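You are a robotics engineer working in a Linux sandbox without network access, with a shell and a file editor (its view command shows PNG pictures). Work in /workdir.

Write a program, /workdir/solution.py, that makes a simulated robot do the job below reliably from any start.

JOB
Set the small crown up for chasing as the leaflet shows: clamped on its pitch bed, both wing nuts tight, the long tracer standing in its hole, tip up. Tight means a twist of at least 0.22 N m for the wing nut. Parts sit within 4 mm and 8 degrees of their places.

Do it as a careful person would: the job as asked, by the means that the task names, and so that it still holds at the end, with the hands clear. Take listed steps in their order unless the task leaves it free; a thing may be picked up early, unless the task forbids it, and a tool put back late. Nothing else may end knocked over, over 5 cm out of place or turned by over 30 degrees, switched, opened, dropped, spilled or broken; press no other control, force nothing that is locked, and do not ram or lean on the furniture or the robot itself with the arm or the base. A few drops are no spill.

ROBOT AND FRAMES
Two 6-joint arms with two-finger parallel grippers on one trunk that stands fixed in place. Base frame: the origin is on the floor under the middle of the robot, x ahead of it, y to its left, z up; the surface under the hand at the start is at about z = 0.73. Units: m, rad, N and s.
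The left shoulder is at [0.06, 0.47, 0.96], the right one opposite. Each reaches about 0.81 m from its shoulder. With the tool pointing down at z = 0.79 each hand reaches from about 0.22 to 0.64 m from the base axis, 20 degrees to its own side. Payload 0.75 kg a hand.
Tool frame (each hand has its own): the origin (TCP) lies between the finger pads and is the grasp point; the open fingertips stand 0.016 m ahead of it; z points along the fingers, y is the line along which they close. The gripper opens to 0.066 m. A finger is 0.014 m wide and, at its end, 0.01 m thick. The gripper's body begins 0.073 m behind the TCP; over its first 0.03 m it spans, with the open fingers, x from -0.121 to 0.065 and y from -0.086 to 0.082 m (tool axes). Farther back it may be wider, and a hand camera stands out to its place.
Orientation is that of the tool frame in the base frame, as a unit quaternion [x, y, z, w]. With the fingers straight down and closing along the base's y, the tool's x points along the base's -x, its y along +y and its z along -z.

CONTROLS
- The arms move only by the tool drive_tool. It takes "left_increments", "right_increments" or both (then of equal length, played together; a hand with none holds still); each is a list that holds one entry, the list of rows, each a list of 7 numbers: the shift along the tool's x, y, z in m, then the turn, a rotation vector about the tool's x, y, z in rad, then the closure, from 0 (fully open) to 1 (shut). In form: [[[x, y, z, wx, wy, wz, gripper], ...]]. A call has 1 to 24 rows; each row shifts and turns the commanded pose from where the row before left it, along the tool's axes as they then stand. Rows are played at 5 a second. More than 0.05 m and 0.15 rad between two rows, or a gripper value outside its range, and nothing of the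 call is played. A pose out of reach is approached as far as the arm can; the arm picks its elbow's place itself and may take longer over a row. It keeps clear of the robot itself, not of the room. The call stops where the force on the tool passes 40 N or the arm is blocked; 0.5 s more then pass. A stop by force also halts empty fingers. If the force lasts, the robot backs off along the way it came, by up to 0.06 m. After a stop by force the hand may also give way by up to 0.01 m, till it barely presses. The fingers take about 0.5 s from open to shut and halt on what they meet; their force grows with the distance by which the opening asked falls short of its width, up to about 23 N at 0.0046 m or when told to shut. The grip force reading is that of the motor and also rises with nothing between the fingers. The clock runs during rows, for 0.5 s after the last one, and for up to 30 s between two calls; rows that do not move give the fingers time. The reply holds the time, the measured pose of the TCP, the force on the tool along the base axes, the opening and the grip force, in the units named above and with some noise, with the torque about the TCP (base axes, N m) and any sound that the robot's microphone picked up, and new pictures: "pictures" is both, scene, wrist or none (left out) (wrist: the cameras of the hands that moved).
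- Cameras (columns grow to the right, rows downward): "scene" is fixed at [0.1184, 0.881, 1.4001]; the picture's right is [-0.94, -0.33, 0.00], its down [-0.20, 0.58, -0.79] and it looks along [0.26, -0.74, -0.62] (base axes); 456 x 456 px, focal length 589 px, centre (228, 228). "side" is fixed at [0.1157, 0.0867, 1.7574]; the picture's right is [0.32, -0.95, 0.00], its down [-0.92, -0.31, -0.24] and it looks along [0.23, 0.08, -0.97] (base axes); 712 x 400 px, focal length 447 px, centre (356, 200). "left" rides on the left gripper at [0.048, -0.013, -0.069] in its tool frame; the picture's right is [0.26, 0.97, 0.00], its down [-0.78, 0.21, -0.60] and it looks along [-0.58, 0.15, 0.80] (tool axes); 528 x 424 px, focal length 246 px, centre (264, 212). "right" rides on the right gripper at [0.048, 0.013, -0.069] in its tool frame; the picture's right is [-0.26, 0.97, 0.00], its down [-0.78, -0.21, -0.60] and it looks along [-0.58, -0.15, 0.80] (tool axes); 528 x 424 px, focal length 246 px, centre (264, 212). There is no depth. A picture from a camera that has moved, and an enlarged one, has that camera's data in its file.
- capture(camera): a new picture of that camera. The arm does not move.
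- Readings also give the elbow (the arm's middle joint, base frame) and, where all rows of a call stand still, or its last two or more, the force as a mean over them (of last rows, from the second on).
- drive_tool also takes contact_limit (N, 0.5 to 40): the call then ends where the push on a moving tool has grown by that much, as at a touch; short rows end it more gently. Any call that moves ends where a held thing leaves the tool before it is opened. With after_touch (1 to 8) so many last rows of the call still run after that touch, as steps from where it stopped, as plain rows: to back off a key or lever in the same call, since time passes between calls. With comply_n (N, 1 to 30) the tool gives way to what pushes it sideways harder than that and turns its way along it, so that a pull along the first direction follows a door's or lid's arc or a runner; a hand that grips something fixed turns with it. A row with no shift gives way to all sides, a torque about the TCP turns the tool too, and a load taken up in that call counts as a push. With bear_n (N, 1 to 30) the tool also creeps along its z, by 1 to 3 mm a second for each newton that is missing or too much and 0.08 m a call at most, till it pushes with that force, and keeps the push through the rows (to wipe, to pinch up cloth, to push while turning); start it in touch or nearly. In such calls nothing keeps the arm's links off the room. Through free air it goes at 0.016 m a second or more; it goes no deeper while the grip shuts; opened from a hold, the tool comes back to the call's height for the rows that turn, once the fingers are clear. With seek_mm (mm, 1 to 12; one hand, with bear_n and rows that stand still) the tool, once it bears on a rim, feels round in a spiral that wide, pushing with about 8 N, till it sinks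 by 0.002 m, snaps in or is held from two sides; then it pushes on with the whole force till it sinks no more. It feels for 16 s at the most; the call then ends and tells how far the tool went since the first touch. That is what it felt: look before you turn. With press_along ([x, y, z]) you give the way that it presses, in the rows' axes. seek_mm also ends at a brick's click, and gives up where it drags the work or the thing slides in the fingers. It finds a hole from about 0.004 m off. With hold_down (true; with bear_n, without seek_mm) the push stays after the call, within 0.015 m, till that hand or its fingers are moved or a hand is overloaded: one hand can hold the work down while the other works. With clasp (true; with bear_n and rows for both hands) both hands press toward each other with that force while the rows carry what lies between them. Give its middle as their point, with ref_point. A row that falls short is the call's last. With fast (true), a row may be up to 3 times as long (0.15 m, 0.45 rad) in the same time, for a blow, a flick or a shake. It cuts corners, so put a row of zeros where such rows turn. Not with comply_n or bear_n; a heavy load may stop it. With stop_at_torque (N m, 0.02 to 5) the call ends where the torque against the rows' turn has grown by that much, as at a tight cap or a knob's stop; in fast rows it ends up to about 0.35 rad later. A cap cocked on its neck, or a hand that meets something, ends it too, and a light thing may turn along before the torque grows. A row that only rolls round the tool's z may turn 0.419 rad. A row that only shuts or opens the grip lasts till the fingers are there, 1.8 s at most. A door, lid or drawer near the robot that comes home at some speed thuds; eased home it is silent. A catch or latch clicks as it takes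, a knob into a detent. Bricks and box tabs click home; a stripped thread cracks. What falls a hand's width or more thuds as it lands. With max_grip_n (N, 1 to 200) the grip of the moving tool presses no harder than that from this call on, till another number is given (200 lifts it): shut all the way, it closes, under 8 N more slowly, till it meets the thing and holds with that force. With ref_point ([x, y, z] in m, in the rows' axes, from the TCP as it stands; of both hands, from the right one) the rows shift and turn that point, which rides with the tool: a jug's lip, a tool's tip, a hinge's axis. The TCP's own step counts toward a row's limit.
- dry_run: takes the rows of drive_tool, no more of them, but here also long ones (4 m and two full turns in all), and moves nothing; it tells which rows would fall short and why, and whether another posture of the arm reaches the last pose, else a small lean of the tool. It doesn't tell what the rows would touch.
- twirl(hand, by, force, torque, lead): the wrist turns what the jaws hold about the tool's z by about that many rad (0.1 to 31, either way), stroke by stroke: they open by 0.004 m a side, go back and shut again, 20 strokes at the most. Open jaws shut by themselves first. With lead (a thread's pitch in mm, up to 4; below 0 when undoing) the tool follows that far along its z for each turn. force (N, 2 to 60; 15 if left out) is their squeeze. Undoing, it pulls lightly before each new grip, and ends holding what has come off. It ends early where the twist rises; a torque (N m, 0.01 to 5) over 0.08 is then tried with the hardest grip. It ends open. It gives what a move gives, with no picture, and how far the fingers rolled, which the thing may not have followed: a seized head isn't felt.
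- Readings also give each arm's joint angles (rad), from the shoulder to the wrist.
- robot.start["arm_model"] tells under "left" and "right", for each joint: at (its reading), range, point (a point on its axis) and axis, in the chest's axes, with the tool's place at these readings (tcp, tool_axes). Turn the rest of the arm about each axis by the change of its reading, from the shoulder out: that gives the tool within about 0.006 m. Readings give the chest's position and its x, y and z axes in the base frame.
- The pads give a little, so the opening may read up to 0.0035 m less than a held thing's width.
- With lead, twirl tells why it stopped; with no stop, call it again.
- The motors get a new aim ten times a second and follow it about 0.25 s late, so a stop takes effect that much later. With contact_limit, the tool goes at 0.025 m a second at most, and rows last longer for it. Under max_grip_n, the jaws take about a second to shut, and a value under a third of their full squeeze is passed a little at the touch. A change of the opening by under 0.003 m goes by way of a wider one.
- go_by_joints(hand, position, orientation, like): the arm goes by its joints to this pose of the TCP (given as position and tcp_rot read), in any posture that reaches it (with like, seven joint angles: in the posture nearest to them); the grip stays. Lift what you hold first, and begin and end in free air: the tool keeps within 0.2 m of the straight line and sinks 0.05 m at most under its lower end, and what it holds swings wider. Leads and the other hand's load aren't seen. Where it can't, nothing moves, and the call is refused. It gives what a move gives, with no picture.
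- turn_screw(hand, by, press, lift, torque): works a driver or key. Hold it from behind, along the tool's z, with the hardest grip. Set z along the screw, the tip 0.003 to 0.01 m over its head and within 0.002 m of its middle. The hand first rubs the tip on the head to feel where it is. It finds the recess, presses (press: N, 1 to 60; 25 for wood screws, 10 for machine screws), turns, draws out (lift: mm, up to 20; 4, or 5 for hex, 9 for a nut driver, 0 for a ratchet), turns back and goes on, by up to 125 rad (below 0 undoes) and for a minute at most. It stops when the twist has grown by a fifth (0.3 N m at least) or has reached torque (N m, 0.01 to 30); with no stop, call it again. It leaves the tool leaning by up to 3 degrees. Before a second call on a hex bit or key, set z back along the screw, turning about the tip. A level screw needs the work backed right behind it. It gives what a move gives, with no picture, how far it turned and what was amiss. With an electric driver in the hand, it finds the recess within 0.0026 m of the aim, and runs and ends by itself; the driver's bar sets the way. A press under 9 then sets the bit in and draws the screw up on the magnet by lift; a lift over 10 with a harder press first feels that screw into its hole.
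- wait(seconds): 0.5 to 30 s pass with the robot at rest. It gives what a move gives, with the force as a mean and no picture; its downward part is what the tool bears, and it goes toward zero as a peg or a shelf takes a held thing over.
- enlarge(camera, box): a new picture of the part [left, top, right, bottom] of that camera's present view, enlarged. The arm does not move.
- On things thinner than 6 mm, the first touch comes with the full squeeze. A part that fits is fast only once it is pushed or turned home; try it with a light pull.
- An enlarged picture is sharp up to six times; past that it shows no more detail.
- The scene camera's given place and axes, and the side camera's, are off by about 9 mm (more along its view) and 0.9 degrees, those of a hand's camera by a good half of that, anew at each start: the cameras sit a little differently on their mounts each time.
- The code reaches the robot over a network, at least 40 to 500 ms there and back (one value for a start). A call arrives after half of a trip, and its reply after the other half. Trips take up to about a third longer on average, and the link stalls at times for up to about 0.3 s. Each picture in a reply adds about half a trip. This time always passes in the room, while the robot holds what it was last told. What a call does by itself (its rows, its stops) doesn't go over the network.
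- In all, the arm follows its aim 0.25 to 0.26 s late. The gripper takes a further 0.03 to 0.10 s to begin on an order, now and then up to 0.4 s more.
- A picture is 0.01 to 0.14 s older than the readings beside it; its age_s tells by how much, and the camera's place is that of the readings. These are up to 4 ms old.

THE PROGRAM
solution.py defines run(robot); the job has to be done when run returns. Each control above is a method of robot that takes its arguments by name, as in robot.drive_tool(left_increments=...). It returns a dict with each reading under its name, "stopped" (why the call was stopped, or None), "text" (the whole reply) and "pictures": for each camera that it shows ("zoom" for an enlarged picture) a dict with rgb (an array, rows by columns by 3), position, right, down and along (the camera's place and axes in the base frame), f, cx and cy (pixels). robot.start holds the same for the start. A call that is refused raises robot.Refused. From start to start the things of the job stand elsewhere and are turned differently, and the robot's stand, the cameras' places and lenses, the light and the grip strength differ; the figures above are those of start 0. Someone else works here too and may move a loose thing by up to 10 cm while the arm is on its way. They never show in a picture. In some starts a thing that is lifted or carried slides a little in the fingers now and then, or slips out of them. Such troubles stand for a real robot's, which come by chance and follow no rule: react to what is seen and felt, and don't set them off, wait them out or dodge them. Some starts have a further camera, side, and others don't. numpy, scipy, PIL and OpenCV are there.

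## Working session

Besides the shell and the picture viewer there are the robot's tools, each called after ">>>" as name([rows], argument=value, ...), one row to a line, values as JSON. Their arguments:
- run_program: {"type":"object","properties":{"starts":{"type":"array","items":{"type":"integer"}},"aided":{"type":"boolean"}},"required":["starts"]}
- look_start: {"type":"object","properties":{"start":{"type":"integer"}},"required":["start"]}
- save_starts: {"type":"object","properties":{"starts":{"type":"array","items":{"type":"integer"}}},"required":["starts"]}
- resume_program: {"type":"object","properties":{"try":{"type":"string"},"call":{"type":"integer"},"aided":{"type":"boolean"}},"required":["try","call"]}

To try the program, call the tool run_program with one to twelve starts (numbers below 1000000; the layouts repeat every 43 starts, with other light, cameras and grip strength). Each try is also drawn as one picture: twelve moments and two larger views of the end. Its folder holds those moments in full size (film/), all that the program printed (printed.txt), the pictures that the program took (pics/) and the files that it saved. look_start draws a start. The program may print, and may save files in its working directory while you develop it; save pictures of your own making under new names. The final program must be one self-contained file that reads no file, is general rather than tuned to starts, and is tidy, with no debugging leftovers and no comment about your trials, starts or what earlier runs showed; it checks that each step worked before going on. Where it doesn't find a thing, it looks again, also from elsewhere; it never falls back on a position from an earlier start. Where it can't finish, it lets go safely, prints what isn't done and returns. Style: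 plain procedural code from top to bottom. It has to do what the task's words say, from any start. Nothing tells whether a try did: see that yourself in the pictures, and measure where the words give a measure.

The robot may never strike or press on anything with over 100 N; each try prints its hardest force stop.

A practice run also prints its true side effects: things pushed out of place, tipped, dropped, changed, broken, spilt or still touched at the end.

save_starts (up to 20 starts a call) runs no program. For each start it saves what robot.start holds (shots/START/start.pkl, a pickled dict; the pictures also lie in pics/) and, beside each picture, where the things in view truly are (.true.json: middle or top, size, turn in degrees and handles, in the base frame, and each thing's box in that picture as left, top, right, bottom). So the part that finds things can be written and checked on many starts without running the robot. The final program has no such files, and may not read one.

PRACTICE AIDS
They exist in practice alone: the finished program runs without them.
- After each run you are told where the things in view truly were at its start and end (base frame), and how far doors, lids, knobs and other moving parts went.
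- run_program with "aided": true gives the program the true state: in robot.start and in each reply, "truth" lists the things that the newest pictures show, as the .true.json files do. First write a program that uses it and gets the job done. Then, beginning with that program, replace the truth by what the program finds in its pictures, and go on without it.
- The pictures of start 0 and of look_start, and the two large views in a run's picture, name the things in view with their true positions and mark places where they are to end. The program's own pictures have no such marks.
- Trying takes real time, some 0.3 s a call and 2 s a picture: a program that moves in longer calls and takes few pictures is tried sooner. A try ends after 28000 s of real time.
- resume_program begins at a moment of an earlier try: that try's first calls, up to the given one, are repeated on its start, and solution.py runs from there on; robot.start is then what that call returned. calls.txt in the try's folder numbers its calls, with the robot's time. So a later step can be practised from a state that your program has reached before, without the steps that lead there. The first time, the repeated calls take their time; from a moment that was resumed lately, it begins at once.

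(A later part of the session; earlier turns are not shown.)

```bash
cd /workdir && cat src/d_*.py src/e_*.py src/f_*.py
```

```text
# ---------------------------------------------------------------- the arms: kinematics and calibration

UPPER, CRANK, FOREARM, WRIST = 0.3, 0.06, 0.3, 0.2
LOWEST = np.array([-2.9, -1.7, 0.45, -2.85, 0.25, -2.92])
HIGHEST = np.array([2.9, 1.17, 2.95, 2.85, 2.1, 2.92])
DOWN = np.diag([-1.0, 1, -1, 1])
# How far off may be: the six joints' zeros, the hand's camera on its mount, and the arm's foot in the work frame.
DOUBT = np.r_[0.06, 0.01, 0.01, 0.05, 0.04, 0.04, [0.006] * 3, [0.009] * 3, 0.03, 0.03, 0.006, 0.001, 0.001]
WOBBLE = np.diag([0.0004] * 3 + [0.0015] * 3) ** 2

ARMS = {}
NOW = {}


def links(hand, angles):
    """The frames of the six joints and of the tool, from the shoulder."""
    side = SIDE[hand]
    frames = [spin(2, side * angles[0])]
    for step in (spin(1, angles[1]), shift(CRANK, 0, UPPER) @ spin(1, angles[2]),
                 shift(z=FOREARM) @ spin(2, side * angles[3]), spin(1, angles[4]), spin(2, side * angles[5]),
                 shift(z=WRIST)):
        frames.append(frames[-1] @ step)
    return frames


def solve_angles(hand, poses):
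    """The joint angles that bring the tool to poses given from the shoulder; the arm is straight where too far."""
    wrist = poses[..., :3, 3] - WRIST * poses[..., :3, 2]
    upper, crank = np.hypot(UPPER, CRANK), np.arctan2(CRANK, UPPER)
    bend = np.arccos(np.clip((norm(wrist) ** 2 - upper ** 2 - FOREARM ** 2) / (2 * upper * FOREARM), -1, 1))
    heading = np.arctan2(wrist[..., 1], wrist[..., 0])
    lean = (np.arctan2(norm(wrist[..., :2]), wrist[..., 2])
            - np.arctan2(FOREARM * np.sin(bend), upper + FOREARM * np.cos(bend)))
    forearm = Rotation.from_euler('ZY', np.stack([heading, lean + bend], -1).reshape(-1, 2)).as_matrix()
    rest = forearm.reshape(poses[..., :3, :3].shape).swapaxes(-1, -2) @ poses[..., :3, :3]
    side = SIDE[hand]
    return np.stack([side * heading, lean - crank, bend + crank, side * np.arctan2(rest[..., 1, 2], rest[..., 0, 2]),
                     np.arccos(np.clip(rest[..., 2, 2], -1, 1)), side * np.arctan2(rest[..., 2, 1], -rest[..., 2, 0])],
                    -1)


def read_angles(hand):
    return np.array(NOW[hand + '_joint angles'])[[0, 1, 3, 4, 5, 6]]


def read_tool(hand):
    """The tool's pose as the motors tell it, from the shoulder."""
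    pose = shift(*(NOW[hand + '_position'] - ARMS[hand]['shoulder']))
    pose[:3, :3] = Rotation.from_quat(NOW[hand + '_tcp_rot']).as_matrix()
    return pose


def read_camera(hand, picture):
    pose = shift(*(picture['position'] - ARMS[hand]['shoulder']))
    pose[:3, :3] = Rotation.from_matrix(np.array([picture[k] for k in ('right', 'down', 'along')]).T).as_matrix()
    return pose


def foot(hand, errors):
    return nudged(ARMS[hand]['foot'], np.r_[errors[12:], 0])


def heading(hand, place):
    """The way from the arm's shoulder to a place, as an angle in the work frame."""
    x, y = np.asarray(place)[:2] - ARMS[hand]['foot'][:2, 3]
    return np.arctan2(y, x)


def true_tool(hand, angles):
    """Where the tool truly is, in the work frame, when the joints read these angles."""
    errors = ARMS[hand]['errors']
    return foot(hand, errors) @ links(hand, angles + errors[:6])[-1]


def tool(hand):
    angles = read_angles(hand)
    return true_tool(hand, angles) @ inv(links(hand, angles)[-1]) @ read_tool(hand)


def angles_for(hand, poses):
    """The joint readings at which the tool truly has these poses in the work frame."""
    errors = ARMS[hand]['errors']
    return solve_angles(hand, inv(foot(hand, errors)) @ poses) - errors[:6]


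def in_range(angles):
    return ((angles > LOWEST) & (angles < HIGHEST)).all(-1)


def mount(hand):
    """The hand's camera in the tool's frame."""
    return ARMS[hand]['mount'] @ to_pose(ARMS[hand]['errors'][6:12])


def true_camera(hand, shot, errors):
    """The camera's true pose for a shot: the joint readings, and the camera as read in the tool's frame at them."""
    angles, camera = shot
    return foot(hand, errors) @ links(hand, angles + errors[:6])[-1] @ camera @ to_pose(errors[6:12])


def camera_slopes(hand, shot):
    """The camera's pose, and how each of the arm's errors moves it, as a motion about the work frame's origin."""
    errors = ARMS[hand]['errors']
    camera = true_camera(hand, shot, errors)
    moves = [true_camera(hand, shot, errors + step) @ inv(camera) for step in np.eye(len(errors)) * 1e-6]
    return camera, np.array([[*move[:3, 3], move[2, 1], move[0, 2], move[1, 0]] for move in moves]).T / 1e-6


def learn_errors(hand):
    """Finds the arm's errors from all its sightings of the base."""
    arm = ARMS[hand]
    for turn in range(2):
        information, pull = np.diag(DOUBT ** -2), -arm['errors'] / DOUBT ** 2
        for shot, seen, weight in arm['sightings']:
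            camera, slopes = camera_slopes(hand, shot)
            miss = to_six(seen @ inv(camera))
            if turn:
                weight = weight / (1 + (miss @ weight @ miss / 25) ** 2)
            information, pull = information + slopes.T @ weight @ slopes, pull + slopes.T @ weight @ miss
        arm['spread'] = np.linalg.inv(information)
        arm['errors'] = arm['errors'] + arm['spread'] @ pull


def note_sighting(hand, shot, seen, information):
    weight = np.linalg.inv(np.linalg.inv(information + 1e-3 * np.eye(6)) + WOBBLE)
    sightings = ARMS[hand]['sightings']
    sightings.append((shot, seen, weight))
    del sightings[12:-12]
    learn_errors(hand)


def set_up_arms(start):
    NOW.update(start)
    for hand in HANDS:
        ARMS[hand] = arm = dict(shoulder=start['chest position'] + np.array([0.06, -0.47 * SIDE[hand], 0]),
                                errors=np.zeros(len(DOUBT)), spread=np.diag(DOUBT ** 2), sightings=[],
                                grip=0.0, held=None, trim=np.zeros(6), adrift=True)
        arm['foot'] = shift(*arm['shoulder'])
        arm['aim'] = read_tool(hand)
        arm['mount'] = inv(read_tool(hand)) @ read_camera(hand, start['pictures'][hand])


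# ---------------------------------------------------------------- keeping clear

ROOM = [block(BOARD_X, BOARD_Y, (-60, 0)), block((-150, 700), (-900, 900), (-90, TABLE_Z)),
        block((-150, 700), (440, 900), (-90, 130)),
        solid([(x, y, z) for x, z in ((228, TABLE_Z), (360, 250), (450, TABLE_Z)) for y in (-300, 300)])]
ROOM += [lathed(((7.5, 103), (7.5, 123.8)), x, y) for x, y in STUDS]
TRUNK = [solid([(x, y, z) for x, z in ((0, 600), (170, 600), (170, 865), (150, 930), (100, 960), (0, 960))
                for y in (-700, 700)])]
TRUNK += [block((0, 135), (y - 100, y + 100), (900, 1050)) for y in (-470, 470)]
THINGS = {}


def skin(corners, spacing):
    """Points all over the six-sided body with these eight corners (mm)."""
    corners = np.array(corners, float).reshape(2, 2, 2, 3)
    counts = [int(norm(np.diff(corners, axis=axis)).max() / spacing) + 2 for axis in range(3)]
    shares = [np.linspace((1, 0), (0, 1), count) for count in counts]
    points = np.einsum('ai,bj,ck,ijkd->abcd', *shares, corners)
    outer = np.ones(counts, bool)
    outer[1:-1, 1:-1, 1:-1] = False
    return points[outer] * MM


def box_skin(xs, ys, zs, spacing=14):
    return skin([(x, y, z) for x in xs for y in ys for z in zs], spacing)


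FINGER_SKIN = np.vstack([skin(piece, 8) for piece in FINGER])
BODY_SKIN = np.vstack([box_skin((-25, 25), (-86, 86), (-105, -72), 11), box_skin((-35, 35), (-35, 35), (-235, -105), 24),
                       box_skin((25, 65), (-26, 26), (-92, -66), 11), box_skin((-121, -35), (-32, 32), (-150, -88))])


def hand_skin(gap):
    return np.vstack([BODY_SKIN, FINGER_SKIN + (0, gap / 2, 0), FINGER_SKIN * (1, -1, 1) - (0, gap / 2, 0)])


def shape_skin(shape):
    """Points on a thing's outside: its corners, and more along its long edges."""
    points = [part['corners'][::1 + len(part['corners']) // 40] for part in shape if part['faces'] is not None]
    for edge in np.concatenate([part['edges'] for part in shape]):
        if norm(edge[1] - edge[0]) > 0.02:
            points.append(np.linspace(edge[0], edge[1], int(norm(edge[1] - edge[0]) / 0.008)))
    return np.vstack(points)


def obstacles(but=None):
    """The convex parts of all that stands about, each with its box in the work frame."""
    bodies = [(ROOM + BASE + STANDS, np.eye(4)), (TRUNK, ARMS['left']['foot'] @ shift(*-ARMS['left']['shoulder']))]
    bodies += [(thing['shape'], thing['pose']) for thing in THINGS.values()
               if thing is not but and thing['pose'] is not None]
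    return [part for shape, pose in bodies for part in placed_parts(shape, pose)]


def placed_parts(shape, pose):
    corners = [(part['faces'], apply(pose, part['corners'])) for part in shape if part['faces'] is not None]
    return [(faces @ inv(pose), points.min(0), points.max(0)) for faces, points in corners]


def clearance(points, parts, enough=0.03):
    """How near the points come to the parts, up to `enough`."""
    low, high, nearest = points.min(0) - enough, points.max(0) + enough, enough
    for faces, part_low, part_high in parts:
        if (part_low < high).all() and (part_high > low).all():
            near = points[((points > part_low - enough) & (points < part_high + enough)).all(1)]
            if len(near):
                nearest = min(nearest, (near @ faces[:, :3].T + faces[:, 3]).max(1).min())
    return nearest


def moving_skin(hand):
    """The hand as it is now, with what it holds."""
    held = ARMS[hand]['held']
    points = hand_skin(NOW[hand + '_finger_gap'])
    return points if held is None else np.vstack([points, apply(held['in_hand'], shape_skin(held['shape']))])


# ---------------------------------------------------------------- moving

ROBOT = {}


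def call(control, **arguments):
    reply = getattr(ROBOT['robot'], control)(**arguments)
    NOW.update(reply)
    return reply


def grip_for(gap):
    return float(np.clip(1 - gap / 0.066, 0, 1))


def play(hand, aims, rest=0, **options):
    """Leads the commanded pose through the aims, a row each; tells whether the arm went all the way."""
    arm = ARMS[hand]
    aims = [arm['aim'], *aims]
    rows = [[*to_six(inv(start) @ end).tolist(), arm['grip']] for start, end in zip(aims, aims[1:])]
    rows += [[0, 0, 0, 0, 0, 0, arm['grip']]] * rest
    for first in range(0, len(rows), 24):
        reply = call('drive_tool', **{hand + '_increments': [rows[first:first + 24]]}, **options)
        if reply['stopped'] or 'out of reach' in reply['text']:
            arm.update(aim=read_tool(hand), adrift=True)
            return False
    arm['aim'] = aims[-1]
    return True


def tie_aim(hand):
    """Makes the robot's commanded pose the same as the one noted here again, after a stop has left that in doubt."""
    arm = ARMS[hand]
    if arm['adrift']:
        try:
            call('go_by_joints', hand=hand, position=(arm['aim'][:3, 3] + arm['shoulder']).tolist(),
                 orientation=Rotation.from_matrix(arm['aim'][:3, :3]).as_quat().tolist(),
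                 like=NOW[hand + '_joint angles'])
            arm['adrift'] = False
        except ROBOT['robot'].Refused:
            pass


def set_grip(hand, grip, **options):
    ARMS[hand]['grip'] = grip
    return play(hand, [], rest=1, **options)


def play_angles(hand, waypoints, stride=0.04, turn=0.14, **options):
    """Leads the commanded joint angles through the waypoints, in rows no longer than a stride and a turn."""
    aims, start = [], solve_angles(hand, ARMS[hand]['aim'])
    for end in waypoints:
        count = 1
        while True:
            poses = [links(hand, angles)[-1] for angles in np.linspace(start, end, count + 1)]
            steps = np.array([between(a, b) for a, b in zip(poses, poses[1:])])
            excess = max(norm(steps[:, :3]).max() / stride, norm(steps[:, 3:]).max() / turn,
                         np.abs(end - start).max() / count / 0.2)
            if excess <= 1:
                break
            count = max(count + 1, int(count * excess))
        aims += poses[1:]
        start = end
    return play(hand, aims, **options)


def dead_band(hand, angles):
    """The middle and half width of the band by which each joint's command leads its reading, for sag and friction."""
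    reach = norm((links(hand, angles)[5] @ shift(z=0.06))[:2, 3])
    middle = np.array([0, 9 - 38 * reach, 2, 0, -3.5, 0]) * MM + ARMS[hand]['trim']
    return middle, np.array([4, 30 * reach - 2, 7, 2.5, 2.5, 4]) * MM


def follow(hand, waypoints, learn=True, **options):
    """Takes the joints' readings through the waypoints, commanding as much beyond each as friction holds them back."""
    arm = ARMS[hand]
    start = at = solve_angles(hand, read_tool(hand))
    lead, commands = solve_angles(hand, arm['aim']) - at, []
    for angles in waypoints:
        middle, half = dead_band(hand, angles)
        change = angles - at
        way = np.sign(change) * (np.abs(change) > 0.0008)
        edge = middle + way * half * np.where(np.abs(change) > 0.02, 1, 0.75)
        short = ((edge - lead) * way > 0) | (np.abs(change) > 0.02)
        lead, at = np.where(short, edge, lead), angles
        commands.append(np.maximum(angles + lead, LOWEST - 0.1))
    went = play_angles(hand, commands, **options)
    if went and learn:
        at = solve_angles(hand, read_tool(hand))
        moved = ((at - start) * way > 0.003) | (np.abs(change) > 0.02)
        arm['trim'] = np.clip(arm['trim'] + 0.4 * moved * (commands[-1] - at - middle - way * half), -0.05, 0.05)
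    return went


def slide(hand, goal, stride=0.012, **options):
    """Moves the tool along a straight line."""
    start = tool(hand)
    way = between(start, goal)
    count = int(max(norm(way[:3]) / stride, norm(way[3:]) / 0.1)) + 1
    poses = np.array([nudged(start, way * share) for share in np.arange(1, count + 1) / count])
    return follow(hand, angles_for(hand, poses), **options)


def settle(hand, goal, within=0.001, tries=6, point=(0, 0, 0)):
    """Corrects the tool's pose till a point that rides with it is within so much of its place; returns the miss."""
    for attempt in range(tries + 1):
        miss = apply(goal, point) - apply(tool(hand), point)
        turned = norm(between(tool(hand), goal)[3:])
        if attempt == tries or (norm(miss * (1, 1, 0.6)) < within and turned < 12 * within):
            return miss
        slide(hand, goal, rest=1)


def lower(hand, goal, point, guided=0.0):
    """Sinks to a pose in short steps, the wrist keeping a point over its place but for the last, guided stretch.

    It ends there, or where the tool no longer follows; returns how far above its place the point stays.
    """
    lag = 0.0
    for _ in range(30):
        now = tool(hand)
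        at = apply(now, point)
        miss = apply(goal, point) - at
        if miss[2] > -0.0008 or lag > 0.005:
            break
        step = np.clip(-miss[2], 0.0015, 0.003)
        moves = np.cross(now[:3, :2].T, at - apply(now, (0, 0, -WRIST))).T
        swing = np.r_[0.85 * np.linalg.solve(moves[:2], miss[:2]), 0.6 * between(now, goal)[3:] @ now[:3, 2]]
        swing = np.clip(swing, -0.025, 0.025) * (-miss[2] > guided)
        aim = ARMS[hand]['aim'] @ shift(z=-WRIST) @ to_pose([0, 0, 0, *swing]) @ shift(z=WRIST)
        down = (read_tool(hand) @ inv(now))[:3, 2] * -max(step + moves[2] @ swing[:2], step / 2)
        if not play(hand, [shift(*down) @ aim]):
            break
        sunk = at[2] - apply(tool(hand), point)[2]
        lag = lag + step - sunk if sunk < 0.4 * step else 0.0
    return (apply(tool(hand), point) - apply(goal, point))[2]


def roll(hand, angle, step=0.41, **options):
    """Turns the wrist alone, till its joint is commanded to this angle about the tool's z."""
    aim = ARMS[hand]['aim']
    by = angle - SIDE[hand] * solve_angles(hand, aim)[5]
    count = int(abs(by) / step) + 1
    return play(hand, [aim @ spin(2, by * (k + 1) / count) for k in range(count)], **options)


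def route(hand, goal):
    """Joint waypoints to the goal angles that keep the hand and its load clear, rising no more than needed."""
    start, points, parts = read_angles(hand), moving_skin(hand), obstacles()

    def room(angles):
        return clearance(apply(true_tool(hand, angles), points), parts)

    def free(begin, end, least):
        count = int(np.abs(end - begin) @ (0.6, 0.6, 0.5, 0.25, 0.25, 0.13) / 0.015) + 3
        return all(room(angles) > least for angles in np.linspace(begin, end, count)[1:-1])

    rise = np.array([0, -1, 0, 0, 0, 0])
    at_start, at_goal = min(room(start), 0.018) - 0.003, min(room(goal), 0.018) - 0.003
    if free(start, goal, min(at_start, at_goal, 0.015) if np.abs(goal - start).max() < 0.3 else 0.018):
        return [goal]
    for height in (0.05, 0.1, 0.16, 0.24, 0.33, 0.45, 0.6):
        for up, down in ((height, 0), (0, height), (height, height / 3), (height / 3, height), (height, height)):
            first, second = start + up * rise, goal + down * rise
            if free(first, second, 0.02) and free(start, first, at_start) and free(second, goal, at_goal):
                return [first] * (up > 0) + [second] * (down > 0) + [goal]
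    return None


def travel(hand, goal, **options):
    """Takes the tool to a pose by a clear way; tells whether it got there."""
    angles = angles_for(hand, goal)
    waypoints = route(hand, angles) if in_range(angles) else None
    if waypoints is None:
        return False
    tie_aim(hand)
    stride = 0.04 if ARMS[hand]['held'] is None else 0.025
    return follow(hand, waypoints, stride=stride, rest=1, **options)


def park(hand):
    """Puts the arm up and out of the way, on its own side."""
    angles = np.array([0.15, -0.35, 1.95, 0, 1.45, 0.15])
    if np.abs(read_angles(hand) - angles)[:3].max() > 0.1:
        travel(hand, true_tool(hand, angles))
```

```bash
cd /workdir && cat src/g_*.py src/h_*.py src/i_*.py
```

```text
# ---------------------------------------------------------------- looking

# Colours against the board's, as the middle and half width of redness, yellowness and log brightness.
COLOURS = {'red': ((0.52, -0.25, -0.3), (0.19, 0.2, 1.2)), 'wood': ((0.205, 0.155, 0.15), (0.07, 0.075, 1.0)),
           'brass': ((0.25, 0.72, -0.3), (0.32, 0.47, 1.4)), 'silver': ((0.05, 0.08, 0.7), (0.07, 0.085, 1.0)),
           'pitch': ((0.05, 0.04, -1.1), (0.055, 0.075, 1.15)), 'steel': ((0.045, 0.095, -0.3), (0.07, 0.08, 0.9))}


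def log_colour(rgb):
    red, green, blue = np.moveaxis(np.log(rgb + 8), -1, 0)
    return np.stack([red - green, 2 * green - red - blue, (red + green + blue) / 3], -1)


def likeness(view, colour, pixels):
    middle, width = COLOURS[colour]
    off = (log_colour(sample(view['rgb'], pixels)) - view['board'] - middle) / width
    return np.exp(-(off ** 4).sum(-1))


def grid(xs, ys, z, spacing):
    x, y = np.meshgrid(np.arange(*xs, spacing), np.arange(*ys, spacing), indexing='ij')
    return np.stack([x, y, np.full(x.shape, z)], -1)


def balance(hand, view):
    """Notes the board's colour in this view, or keeps the last one where little of the board is seen."""
    points = grid((-0.14, 0.21), (-0.36, 0.36), 0, 0.008).reshape(-1, 3)
    points = points[in_sight(view, points)]
    board = ARMS[hand].setdefault('board', np.array([-0.025, 0.015, 4.83]))
    if len(points) > 30:
        colours = log_colour(sample(view['rgb'], project(view, points)[None]))[0]
        for width in ((0.1, 0.12, 0.6), (0.03, 0.04, 0.5)):
            near = colours[(np.abs(colours - board) < width).all(1)]
            board = np.median(near, 0) if len(near) > 25 else board
    ARMS[hand]['board'] = view['board'] = board


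def aim_view(hand, view):
    """Gives the view its camera's true pose, and the fingers that hide part of it."""
    view['camera'] = true_camera(hand, view['shot'], ARMS[hand]['errors'])
    view['tool'] = view['camera'] @ inv(mount(hand))
    view['hiding'] = fingers_at(view['tool'], NOW[hand + '_finger_gap'])


def read_view(hand, picture):
    view, angles = make_view(picture, None), read_angles(hand)
    view['shot'] = angles, inv(links(hand, angles)[-1]) @ read_camera(hand, picture)
    aim_view(hand, view)
    balance(hand, view)
    return view


def past(view, but=None):
    """The view with the base and the known things added to what hides part of it."""
    bodies = [] if but is BASE else [(BASE, np.eye(4))]
    for thing in THINGS.values():
        if thing is not but and thing['pose'] is not None:
            bodies.append((thing['shape'], thing['pose']))
    for hand in HANDS:
        held = ARMS[hand]['held']
        if held is not None and held is not but:
            bodies.append((held['shape'], tool(hand) @ held['in_hand']))
    return dict(view, hiding=view['hiding'] + bodies)


def sight_base(hand, view):
    """Fits the base in the view and learns the arm's errors from it; tells whether the base was found."""
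    camera, slopes = camera_slopes(hand, view['shot'])
    spread = slopes @ ARMS[hand]['spread'] @ slopes.T + 4 * WOBBLE
    seen = past(view, BASE)
    pixels, _, moves = edge_points(seen, BASE, np.eye(4))
    if len(pixels) < 100:
        return False
    doubt = np.sqrt(((moves @ spread) * moves).sum(1).mean())
    fits = []
    for roll in ((-3, 0, 3) if doubt > 4 else (0,)):
        base = camera @ spin(2, roll * DEG) @ inv(camera)
        if doubt > 2:
            du, dv = best_slide(seen, BASE, base, int(min(4 * doubt, 60)))[0] * 0.85 / view['f']
            base = camera @ to_pose([0, 0, 0, -dv, du, 0]) @ inv(camera) @ base
        fits.append(fit(seen, BASE, base, spread, (12, 6, 4, 3) if doubt > 2 else (6, 3, 3)))
    base, (share, _), information = max(fits, key=lambda found: found[1])
    if share < 0.62:
        return False
    note_sighting(hand, view['shot'], inv(base) @ camera, information)
    aim_view(hand, view)
    balance(hand, view)
    return True


def snap(hand):
    """A view from where the hand is."""
    return read_view(hand, call('capture', camera=hand)['pictures'][hand])


def close_up(hand, view, points, most=4):
    """An enlarged view of these points, if that is worth a picture."""
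    size = np.array(view['rgb'].shape[1::-1])
    pixels = project(view, points)
    zoom = min(most, *(size / (np.ptp(pixels, axis=0) + 24)))
    if zoom < 1.5:
        return view
    corner = np.clip((pixels.min(0) + pixels.max(0) - size / zoom) / 2, 0, size - size / zoom)
    box = [int(side) for side in (*corner, *(corner + size / zoom))]
    return read_view(hand, call('enlarge', camera=hand, box=box)['pictures']['zoom'])


def view_pose(hand, target, distance, roll=None, lean=0.0, swing=0.0, above=0.02):
    """The tool pose, of those that are reached and clear, that best sees the target from this far.

    Roll is the tool's heading in the work frame; lean and swing tip it away from the shoulder and across that way.
    """
    out = heading(hand, target)
    rolls = out + np.arange(-150, 151, 30) * DEG if roll is None else roll + np.array([0, -20, 20, -40, 40]) * DEG
    sight = apply(mount(hand), distance * np.array([0, -np.sin(21 * DEG), np.cos(21 * DEG)]))
    poses, costs = [], []
    for extra in np.arange(-10, 51, 6) * DEG:
        for turn in rolls:
            pose = spin(2, out) @ spin(1, -lean - extra) @ spin(0, swing) @ spin(2, turn - out) @ DOWN
            poses.append(shift(*target) @ pose @ shift(*-sight))
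            costs.append(2 * abs(extra) + (0 if roll is None else abs(turn - roll)))
    angles = angles_for(hand, np.array(poses))
    costs = costs + 0.1 * np.abs(angles - read_angles(hand)).max(1)
    points, parts = moving_skin(hand), obstacles()
    for k in np.argsort(costs):
        if in_range(angles[k]) and clearance(apply(poses[k], points), parts, above) >= above:
            return poses[k]
    return None


def look(hand, target, distance, **options):
    """Goes to look at a point and returns the view, or None where the arm cannot."""
    pose = view_pose(hand, np.asarray(target, float), distance, **options)
    if pose is None or not travel(hand, pose):
        return None
    return snap(hand)


def spot_base(views, floor):
    """The base's rough pose, from where the views show its red wood near the floor pose; None if they do not."""
    plane = apply(floor, grid((-0.35, 0.35), (-0.6, 0.6), 0.031, 0.005))
    red = np.zeros(plane.shape[:2], np.float32)
    for view in views:
        seen = in_sight(view, plane.reshape(-1, 3)).reshape(red.shape)
        red += seen * (2 * likeness(view, 'red', project(view, plane)) - 1)
    around = grid((-0.17, 0.171), (-0.17, 0.171), 0, 0.005)
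    best = (0.3, None)
    for yaw in np.arange(-90, 90, 3) * DEG:
        outside = (np.abs(apply(spin(2, -yaw), around))[..., :2] - (0.085, 0.12)).max(-1)
        kernel = np.where(outside < 0, 1.0, np.where(outside < 0.025, -0.5, 0))
        votes = cv2.filter2D(red, -1, kernel / np.abs(kernel).sum(), borderType=cv2.BORDER_CONSTANT)
        if votes.max() > best[0]:
            x, y, _ = plane.reshape(-1, 3)[votes.argmax()]
            best = (votes.max(), shift(x, y, floor[2, 3]) @ spin(2, yaw))
    return best[1]


def find_base(start):
    """Looks for the base, sweeping the arms over the table if need be, and makes its frame the work frame."""
    views = [read_view(hand, start['pictures'][hand]) for hand in HANDS]
    for hand, turn in ((None, 0), ('left', 0.6), ('right', 0.6), ('left', 1.0), ('right', 1.0), ('left', 0.2)):
        if hand:
            park(OTHER[hand])
            tie_aim(hand)
            follow(hand, [np.array([turn, 0.2, 1.35, 0, 1.45, 0])], rest=1)
            views.append(snap(hand))
        base = spot_base(views, shift(0.45, 0, 0.7445))
        if base is not None:
            for arm in ARMS.values():
                arm['foot'] = inv(base) @ arm['foot']
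            return True
    return False


def calibrate(hand):
    """Learns the arm's errors by looking at the base from many sides; tells whether they are known well enough."""
    arm = ARMS[hand]
    park(OTHER[hand])
    for distance, roll, lean, swing in ((0.36, 0, 0, 0), (0.33, 70, 0, 12), (0.27, 130, 15, 25), (0.26, 10, 35, 0),
                                        (0.27, -130, 15, -25), (0.3, -70, 0, -12), (0.22, 0, 0, 0),
                                        (0.33, 40, 20, -20), (0.33, -40, 20, 20), (0.3, 100, 0, 0), (0.3, -100, 0, 0)):
        view = look(hand, (0, 0.015, 0.04), distance, roll=heading(hand, (0, 0)) + roll * DEG, lean=lean * DEG,
                    swing=swing * DEG, above=0.05)
        base = None if view is None or arm['sightings'] else spot_base([view], np.eye(4))
        if base is not None:
            arm['foot'] = inv(base) @ arm['foot']
            aim_view(hand, view)
        if view is not None:
            sight_base(hand, view)
        if len(arm['sightings']) >= 7:
            break
    return len(arm['sightings']) >= 4


# ---------------------------------------------------------------- the loose parts: how they rest, are held and end

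PINCH = np.array([3.5, 0, 10]) * MM
ALONG_X = spin(2, 90 * DEG) @ DOWN
LYING = spin(1, 90 * DEG)


def pinches(point, way, width, leans, cost=0.0, slack=20, flips=(0, 180)):
    """Grasps at a point of a part (mm): `way` turns the tool into the part's frame; it leans in the fingers' plane."""
    frame = shift(*np.array(point) * MM) @ way
    return [dict(tool=frame @ spin(1, lean * DEG) @ spin(2, flip * DEG) @ shift(*-PINCH), width=width * MM, cost=cost,
                 gap=min(width + slack, 66) * MM) for lean in leans for flip in flips]


def turns(pose, count):
    return [pose @ spin(2, 2 * np.pi * k / count) for k in range(count)]


# rests: how a part lies on a flat top; perches: how on its stands; footprint: the half sizes of what it stands on;
# sure: the score from which a fit counts as the part; mouth: how far over its place it meets what it is set into;
# foot: its point that goes in first; play: how far over its place it may be let go.
KINDS = {
    'bed': dict(shape=BED, colour='pitch', rests=[np.eye(4)], perches=[], footprint=(0.028, 0.055), sure=0.5, zoom=4,
                mouth=0.008, foot=(0, 0, 0), play=0.003,
                marks=oblong((-0.028, 0.028), (-0.055, 0.055), 0), leeway=0.0035,
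                grasps=pinches((0, 0, 22), ALONG_X, 55.6, range(-50, 51, 10))
                + pinches((0, -8, 22), ALONG_X, 55.6, range(-20, 21, 10), 0.3)),
    'crown': dict(shape=CROWN, colour='silver', rests=[shift(z=0.0265) @ spin(1, 80 * DEG)],
                  perches=[shift(z=0.035) @ LYING], footprint=(0.05, 0.05), sure=0.45, zoom=1,
                  mouth=0.012, foot=(0, 0, 0), play=0.005,
                  marks=[(0, 0, -0.025), (0, 0, 0.025)], leeway=0.0035,
                  grasps=pinches((0, 0, 14), LYING, 57.5, range(-40, 41, 10))),
    'bar': dict(shape=BAR, colour='wood', rests=[shift(z=0.003)], perches=[shift(z=0.012)], footprint=(0.03, 0.012),
                sure=0.55, zoom=4, mouth=0.021, foot=(0, 0, 0), play=0.004,
                marks=[(-0.068, 0, 0), (0.068, 0, 0)], leeway=0.003,
                grasps=pinches((-34, 0, 6.5), DOWN, 24, range(-40, 41, 10), flips=[0])
                + pinches((34, 0, 6.5), DOWN, 24, range(-40, 41, 10), flips=[180])
                + pinches((0, 0, 6.5), DOWN, 24, range(-40, 41, 10), 1.5)),
    'nut': dict(shape=NUT, colour='brass', rests=[np.eye(4), shift(z=0.0092) @ spin(0, 99 * DEG)], perches=[],
                footprint=(0.012, 0.012), sure=0.48, zoom=4, mouth=0.002, foot=(0, 0, 0), play=0.0024,
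                marks=[(0, 0, 0)], leeway=0.0013,
                grasps=pinches((0, 0, 9.5), DOWN, 17.5, range(-30, 31, 10))
                + pinches((0, 0, 17.5), ALONG_X, 40.8, range(-40, 41, 10), 0.3)
                + pinches((0, 2.5, 17.5), ALONG_X, 40.8, range(30, 121, 10), 0.6, 9)
                + pinches((14, 0, 18), DOWN, 3.8, range(-30, 31, 15), 1.5, 10)
                + pinches((-14, 0, 18), DOWN, 3.8, range(-30, 31, 15), 1.5, 10)),
    'tracer': dict(shape=TRACER, colour='steel', rests=[shift(z=0.0049) @ LYING], perches=[shift(z=0.019) @ LYING],
                   footprint=(0.047, 0.005), sure=0.48, zoom=4, mouth=0.021, foot=(0, 0, -0.047), play=0.008,
                   marks=[(0, 0, -0.02)], leeway=0.004,
                   grasps=pinches((0, 0, -2), LYING, 9.8, range(-20, 56, 5))
                   + pinches((-3.5, 0, 2), LYING, 9.8, range(-20, 56, 5), 0.4)),
}


def inner_points(shape, low, high):
    """About 300 points spread through the shape."""
    points = np.random.default_rng(0).uniform(low, high, (4000, 3))
    depths = [(points @ part['faces'][:, :3].T + part['faces'][:, 3]).max(1) for part in shape
              if part['faces'] is not None]
    return points[np.min(depths, 0) < -0.0008][:300]


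def new_thing(name, kind):
    shape = KINDS[kind]['shape']
    corners = np.vstack([part['corners'] for part in shape])
    low, high = corners.min(0), corners.max(0)
    THINGS[name] = dict(KINDS[kind], name=name, kind=kind, pose=None, last=None, seated=False, tight=False, middle=(low + high) / 2,
                        size=norm(high - low) / 2, inner=inner_points(shape, low, high))
    return THINGS[name]


# ---------------------------------------------------------------- finding the loose parts

BENCH = np.array([[-0.15, -0.52], [0.27, 0.385]])


def spread_of(axes, shifts, turns):
    """The covariance of a nudge with these doubts (mm, degrees) along the axes of a pose."""
    frame = np.kron(np.eye(2), axes[:3, :3])
    return frame @ np.diag(np.r_[np.array(shifts) * MM, np.array(turns) * DEG] ** 2) @ frame.T


def corners_of(thing, pose):
    return apply(pose, np.vstack([part['corners'] for part in thing['shape']]))


def middle_of(thing, pose):
    return apply(pose, thing['middle'])


def paint(size, outlines):
    """The mask of the convex hulls of these sets of pixels."""
    mask = np.zeros(size, np.uint8)
    for pixels in outlines:
        cv2.fillConvexPoly(mask, cv2.convexHull(np.round(np.clip(pixels, -1e5, 1e5) * 8).astype(np.int32)), 1, shift=3)
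    return mask


def solids_at(shape, pose):
    return [apply(pose, part['corners']) for part in shape if part['faces'] is not None]


def colour_map(view, colour):
    """For each pixel: 1 where it has the colour, -1 where it has not, and 0 where the fingers are."""
    if colour not in view:
        size = view['rgb'].shape[:2]
        fingers = [project(view, corners) for shape, pose in view['hiding'][:2] for corners in solids_at(shape, pose)]
        free = 1 - cv2.dilate(paint(size, fingers), np.ones((5, 5)))
        view[colour] = ((2 * likeness(view, colour, np.mgrid[:size[1], :size[0]].T) - 1) * free).astype(np.float32)
    return view[colour]


def stencil(outlines, rim_width):
    """Weights that sum a colour map over these outlines (px round their middle) less a rim round them."""
    half = int(max(np.abs(pixels).max() for pixels in outlines)) + rim_width + 2
    inside = paint((2 * half + 1,) * 2, [pixels + half for pixels in outlines])
    around = cv2.dilate(inside, cv2.getStructuringElement(cv2.MORPH_ELLIPSE, (2 * rim_width + 1,) * 2)) - inside
    return np.float32(0.62 * inside / inside.sum() - 0.38 * around / around.sum())


def cast(view, points, height):
    """Where the camera's rays through the points meet the level plane at this height."""
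    eye = view['camera'][:3, 3]
    return eye + (points - eye) * (height - eye[2]) / (points[..., 2:] - eye[2])


def colour_plan(view, colour, plane):
    """The colour map as it falls on a level grid; 0 where that is out of view or seen at too flat an angle."""
    pixels = project(view, plane).astype(np.float32)
    alike = cv2.remap(colour_map(view, colour), pixels[..., 0], pixels[..., 1], cv2.INTER_LINEAR)
    return alike * (unit(view['camera'][:3, 3] - plane)[..., 2] > 0.5)


def spot(view, thing, spacing=0.003):
    """The places where the view shows the part's colour in about its outline, each with its vote, best first."""
    plane = grid((-0.22, 0.33), (-0.58, 0.45), middle_of(thing, thing['rests'][0])[2], spacing)
    alike = colour_plan(view, thing['colour'], plane)
    for other in THINGS.values():
        if other is not thing and other['pose'] is not None and other['kind'] == thing['kind']:
            alike[norm(plane - cast(view, middle_of(other, other['pose']), plane[0, 0, 2])) < 0.024] = -1
    votes = np.full(alike.shape, -1.0)
    for rest in thing['rests']:
        for pose in turns(np.eye(4), 24):
            outlines = [(corners - middle_of(thing, pose @ rest))[:, 1::-1] / spacing
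                        for corners in solids_at(thing['shape'], pose @ rest)]
            votes = np.maximum(votes, cv2.filter2D(alike, -1, stencil(outlines, 3), borderType=cv2.BORDER_CONSTANT))
    votes[((plane[..., :2] < BENCH[0]) | (plane[..., :2] > BENCH[1])).any(-1)] = -1
    places = []
    while votes.max() > 0.15 and len(places) < 4:
        places.append((votes.max(), plane.reshape(-1, 3)[votes.argmax()]))
        votes[norm(plane - places[-1][1]) < max(thing['size'], 0.035)] = -1
    return places


def ground(points):
    """The height of the table, the board, the base or a stand under each point."""
    heights = np.full(len(points), TABLE_Z * MM)
    for part in [ROOM[0], BASE[0], *STANDS]:
        low, high = part['corners'].min(0), part['corners'].max(0)
        under = ((points > low) & (points < high))[:, :2].all(1)
        heights[under] = np.maximum(heights[under], high[2])
    return heights


def proposals(view, thing, place, reach=0.022):
    """The ways in which the part may lie near this place that best fill its colour in the view."""
    spacing, half = thing['size'] / 40, 1.6 * thing['size'] + reach + 0.008
    plane = place + grid((-half, half), (-half, half), 0, spacing)
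    alike, near = colour_plan(view, thing['colour'], plane), norm(plane - place) < reach
    levels = np.unique(ground(plane[::4, ::4].reshape(-1, 3)))
    ways = [(level, shift(z=level) @ rest) for level in levels for rest in thing['rests']]
    ways += [(None, perch) for perch in thing['perches'] if ((levels > 0.005) & (levels < 0.025)).any()]
    found = []
    for level, rest in ways:
        middle = middle_of(thing, rest)
        for turn in turns(np.eye(4), 36):
            pose = shift(*cast(view, place, middle[2])) @ turn @ shift(*-middle) @ rest
            outlines = [(cast(view, corners, place[2]) - place)[:, 1::-1] / spacing
                        for corners in solids_at(thing['shape'], pose)]
            votes = cv2.filter2D(alike, -1, stencil(outlines, int(0.005 / spacing) + 1))[near]
            pose = shift(*cast(view, plane[near][votes.argmax()], middle[2])) @ turn @ shift(*-middle) @ rest
            under = ground(apply(pose, thing['inner']))
            if level is None or ((under > level).mean() < 0.1 and (under == level).mean() > 0.3):
                found.append((votes.max(), pose))
    return [pose for _, pose in sorted(found, key=lambda pair: -pair[0])[:16]]


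def colour_share(view, thing, pose):
    """How much of what the view shows of the part in this pose has the part's colour."""
    points = apply(pose, thing['inner'])
    points = points[in_sight(view, points)]
    return likeness(view, thing['colour'], project(view, points)[None]).mean() if len(points) > 10 else 0.0


def match(view, thing, poses, spread, reaches):
    """Fits the part from each of these poses; returns how well its edges and colour agree and its pose, best first."""
    seen, found = past(view, thing), []
    for pose in poses:
        pose, shares, _ = fit(seen, thing['shape'], pose, spread, reaches)
        found.append((np.mean(shares) * min(1, 0.2 + 2 * colour_share(seen, thing, pose)), pose))
    return sorted(found, key=lambda pair: -pair[0])


def shade(view, pose, points):
    """The log brightness at these points of a part (mm), and which of them are in sight."""
    points = apply(pose, np.array(points) * MM)
    return log_colour(sample(view['rgb'], project(view, points)[None]))[0, :, 2], in_sight(view, points)


def hollow_sign(view, pose):
    """How much more the shading varies where the bed's hollow should be wide than at the same place turned round."""
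    varies = []
    for way in (1, -1):
        rows = [shade(view, pose, [(x, way * y, 29.7) for x in range(-22, 23, 2)]) for y in range(14, 43, 2)]
        shades, seen = np.array(rows).swapaxes(0, 1)
        flat = np.median(shade(view, pose, [(x, way * 49, 29.7) for x in range(-22, 23, 2)])[0])
        outer = np.abs(np.arange(-22, 23, 2)) > 16
        telling = (outer | (np.arange(14, 43, 2)[:, None] > 36)) & (seen > 0)
        varies.append(np.abs(shades - flat)[telling].mean() if telling.sum() > 30 else np.nan)
    return np.nan_to_num(np.log(varies[0] / varies[1]))


def tip_sign(view, pose):
    """How much more the tracer lightens where its tip should begin than at the same place turned round."""
    near = apply(inv(pose), view['camera'][:3, 3])
    face = 4.5 * np.sign(near[:2]) * (np.abs(near[:2]) == np.abs(near[:2]).max())
    steps = []
    for way in (1, -1):
        shades, seen = shade(view, pose, [(*face * (1 - (z > 26) * 0.25), way * z) for z in (19, 21, 23, 29, 31, 33)])
        steps.append(abs(shades[3:].mean() - shades[:3].mean()) if seen.all() else 0.0)
    return 4 * (steps[0] - steps[1])


SIGNS = {'bed': (hollow_sign, spin(2, np.pi)), 'tracer': (tip_sign, spin(0, np.pi))}
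LEVEL = spread_of(np.eye(4), (6, 6, 1), (0.8, 0.8, 8))
LEANING = spread_of(np.eye(4), (6, 6, 5), (7, 7, 8))


def refit(hand, view, thing, fits):
    """Refines the best rough fits on an enlarged view: as the part is supposed to lie, or leaning if it clearly does."""
    near = close_up(hand, view, corners_of(thing, fits[0][1]), thing['zoom'])
    level = match(near, thing, [pose for _, pose in fits[:6]], LEVEL, (12, 6, 4, 3))
    leaning = level[:3]
    for reaches in ((12, 8, 6), (8, 4, 3)):
        leaning = match(near, thing, [pose for _, pose in leaning], LEANING, reaches)
    return near, *(leaning[0] if leaning[0][0] > level[0][0] + 0.05 else level[0])


def study(hand, view, thing, place):
    """The part's pose, if the view shows the whole of it near this place and tells its way round; else None."""
    fits = match(view, thing, proposals(view, thing, place), LEVEL, (8, 4, 3))
    if not fits or fits[0][0] < 0.6 * thing['sure']:
        return None
    near, score, pose = refit(hand, view, thing, fits)
    if score < thing['sure'] or in_sight(view, apply(pose, thing['inner'])).mean() < 0.85:
        return None
    if thing['kind'] not in SIGNS:
        return pose
    sign, turned_round = SIGNS[thing['kind']]
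    sign = sign(past(near, thing), pose)
    return None if abs(sign) < 0.45 else pose if sign > 0 else pose @ turned_round


def confirm(hand, thing, view=None):
    """Fits the part where it is supposed to be and notes its pose; forgets that if it is not there."""
    view = view or snap(hand)
    starts = [shift(x, y) @ thing['pose'] for x, y in ((0, 0), (0.006, 0), (-0.006, 0), (0, 0.006), (0, -0.006))]
    _, score, pose = refit(hand, view, thing, match(view, thing, starts, LEVEL, (12, 6, 4, 3)))
    forget(thing)
    thing['pose'] = pose if score > 0.85 * thing['sure'] else None
    return thing['pose'] is not None


def forget(thing):
    thing.update(last=middle_of(thing, thing['pose']), pose=None)


def free_hand(place):
    """The nearer of the hands that hold nothing, opened, with the other one out of the way."""
    hand = min(HANDS, key=lambda hand: norm(ARMS[hand]['foot'][:2, 3] - place[:2]) + (ARMS[hand]['held'] is not None))
    park(OTHER[hand])
    ARMS[hand]['grip'] = 0.0
    return hand


def examine(thing, place):
    """Looks for the part near this place from close by, from up to three sides; tells whether it was found."""
    hand = free_hand(place)
    for turn in (0, 90, -90):
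        view = look(hand, place, 0.21, roll=heading(hand, place) + turn * DEG if turn else None)
        if view is not None:
            spots = [spotted for _, spotted in spot(view, thing) if norm((spotted - place)[:2]) < 0.13]
            if not spots:
                return False
            place = spots[0]
            thing['pose'] = study(hand, view, thing, place)
            if thing['pose'] is not None:
                return True
    return False


def overview(x, y, turn):
    hand = free_hand(np.array([x, y]))
    view = look(hand, (x, y, 0), 0.33, roll=heading(hand, (x, y)) + turn * DEG, above=0.08)
    if view is not None:
        sight_base(hand, view)
    return view


SWEEPS = ([(0.12, 0.25, 50), (0, 0.25, -50), (0, -0.25, 50), (0.12, -0.25, -50)],
          [(0.16, 0.05, -40), (-0.05, 0.1, 100), (0, 0.3, 130), (-0.05, -0.1, -100), (0.05, -0.4, 0), (0.16, -0.05, 40)],
          [(0.1, 0.15, -120), (-0.05, 0.2, 0), (0, 0, 0), (-0.05, -0.2, 0), (0.15, -0.35, 110), (0.1, -0.15, 120)])


def find(things):
    """Looks for these parts, first where they were last and then all over the bench; tells whether all were found."""
    for thing in things:
        if thing['pose'] is None and thing['last'] is not None:
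            examine(thing, thing['last'])
    for sweep in SWEEPS:
        missing = [thing for thing in things if thing['pose'] is None]
        views = [overview(*target) for target in sweep if missing]
        for thing in missing:
            spots = [pair for view in views if view is not None for pair in spot(view, thing)]
            tried = []
            for _, place in sorted(spots, key=lambda pair: -pair[0]):
                if thing['pose'] is None and len(tried) < 3 and all(norm(place - other) > 0.05 for other in tried):
                    tried.append(place)
                    examine(thing, place)
    return all(thing['pose'] is not None for thing in things)


def look_round(place):
    """Finds anew the loose parts that lay near this place, as one of them may have been moved."""
    near = [thing for thing in THINGS.values() if thing['pose'] is not None and not thing['seated']
            and norm((middle_of(thing, thing['pose']) - place)[:2]) < thing['size'] + 0.15]
    for thing in near:
        forget(thing)
        find([thing])
```

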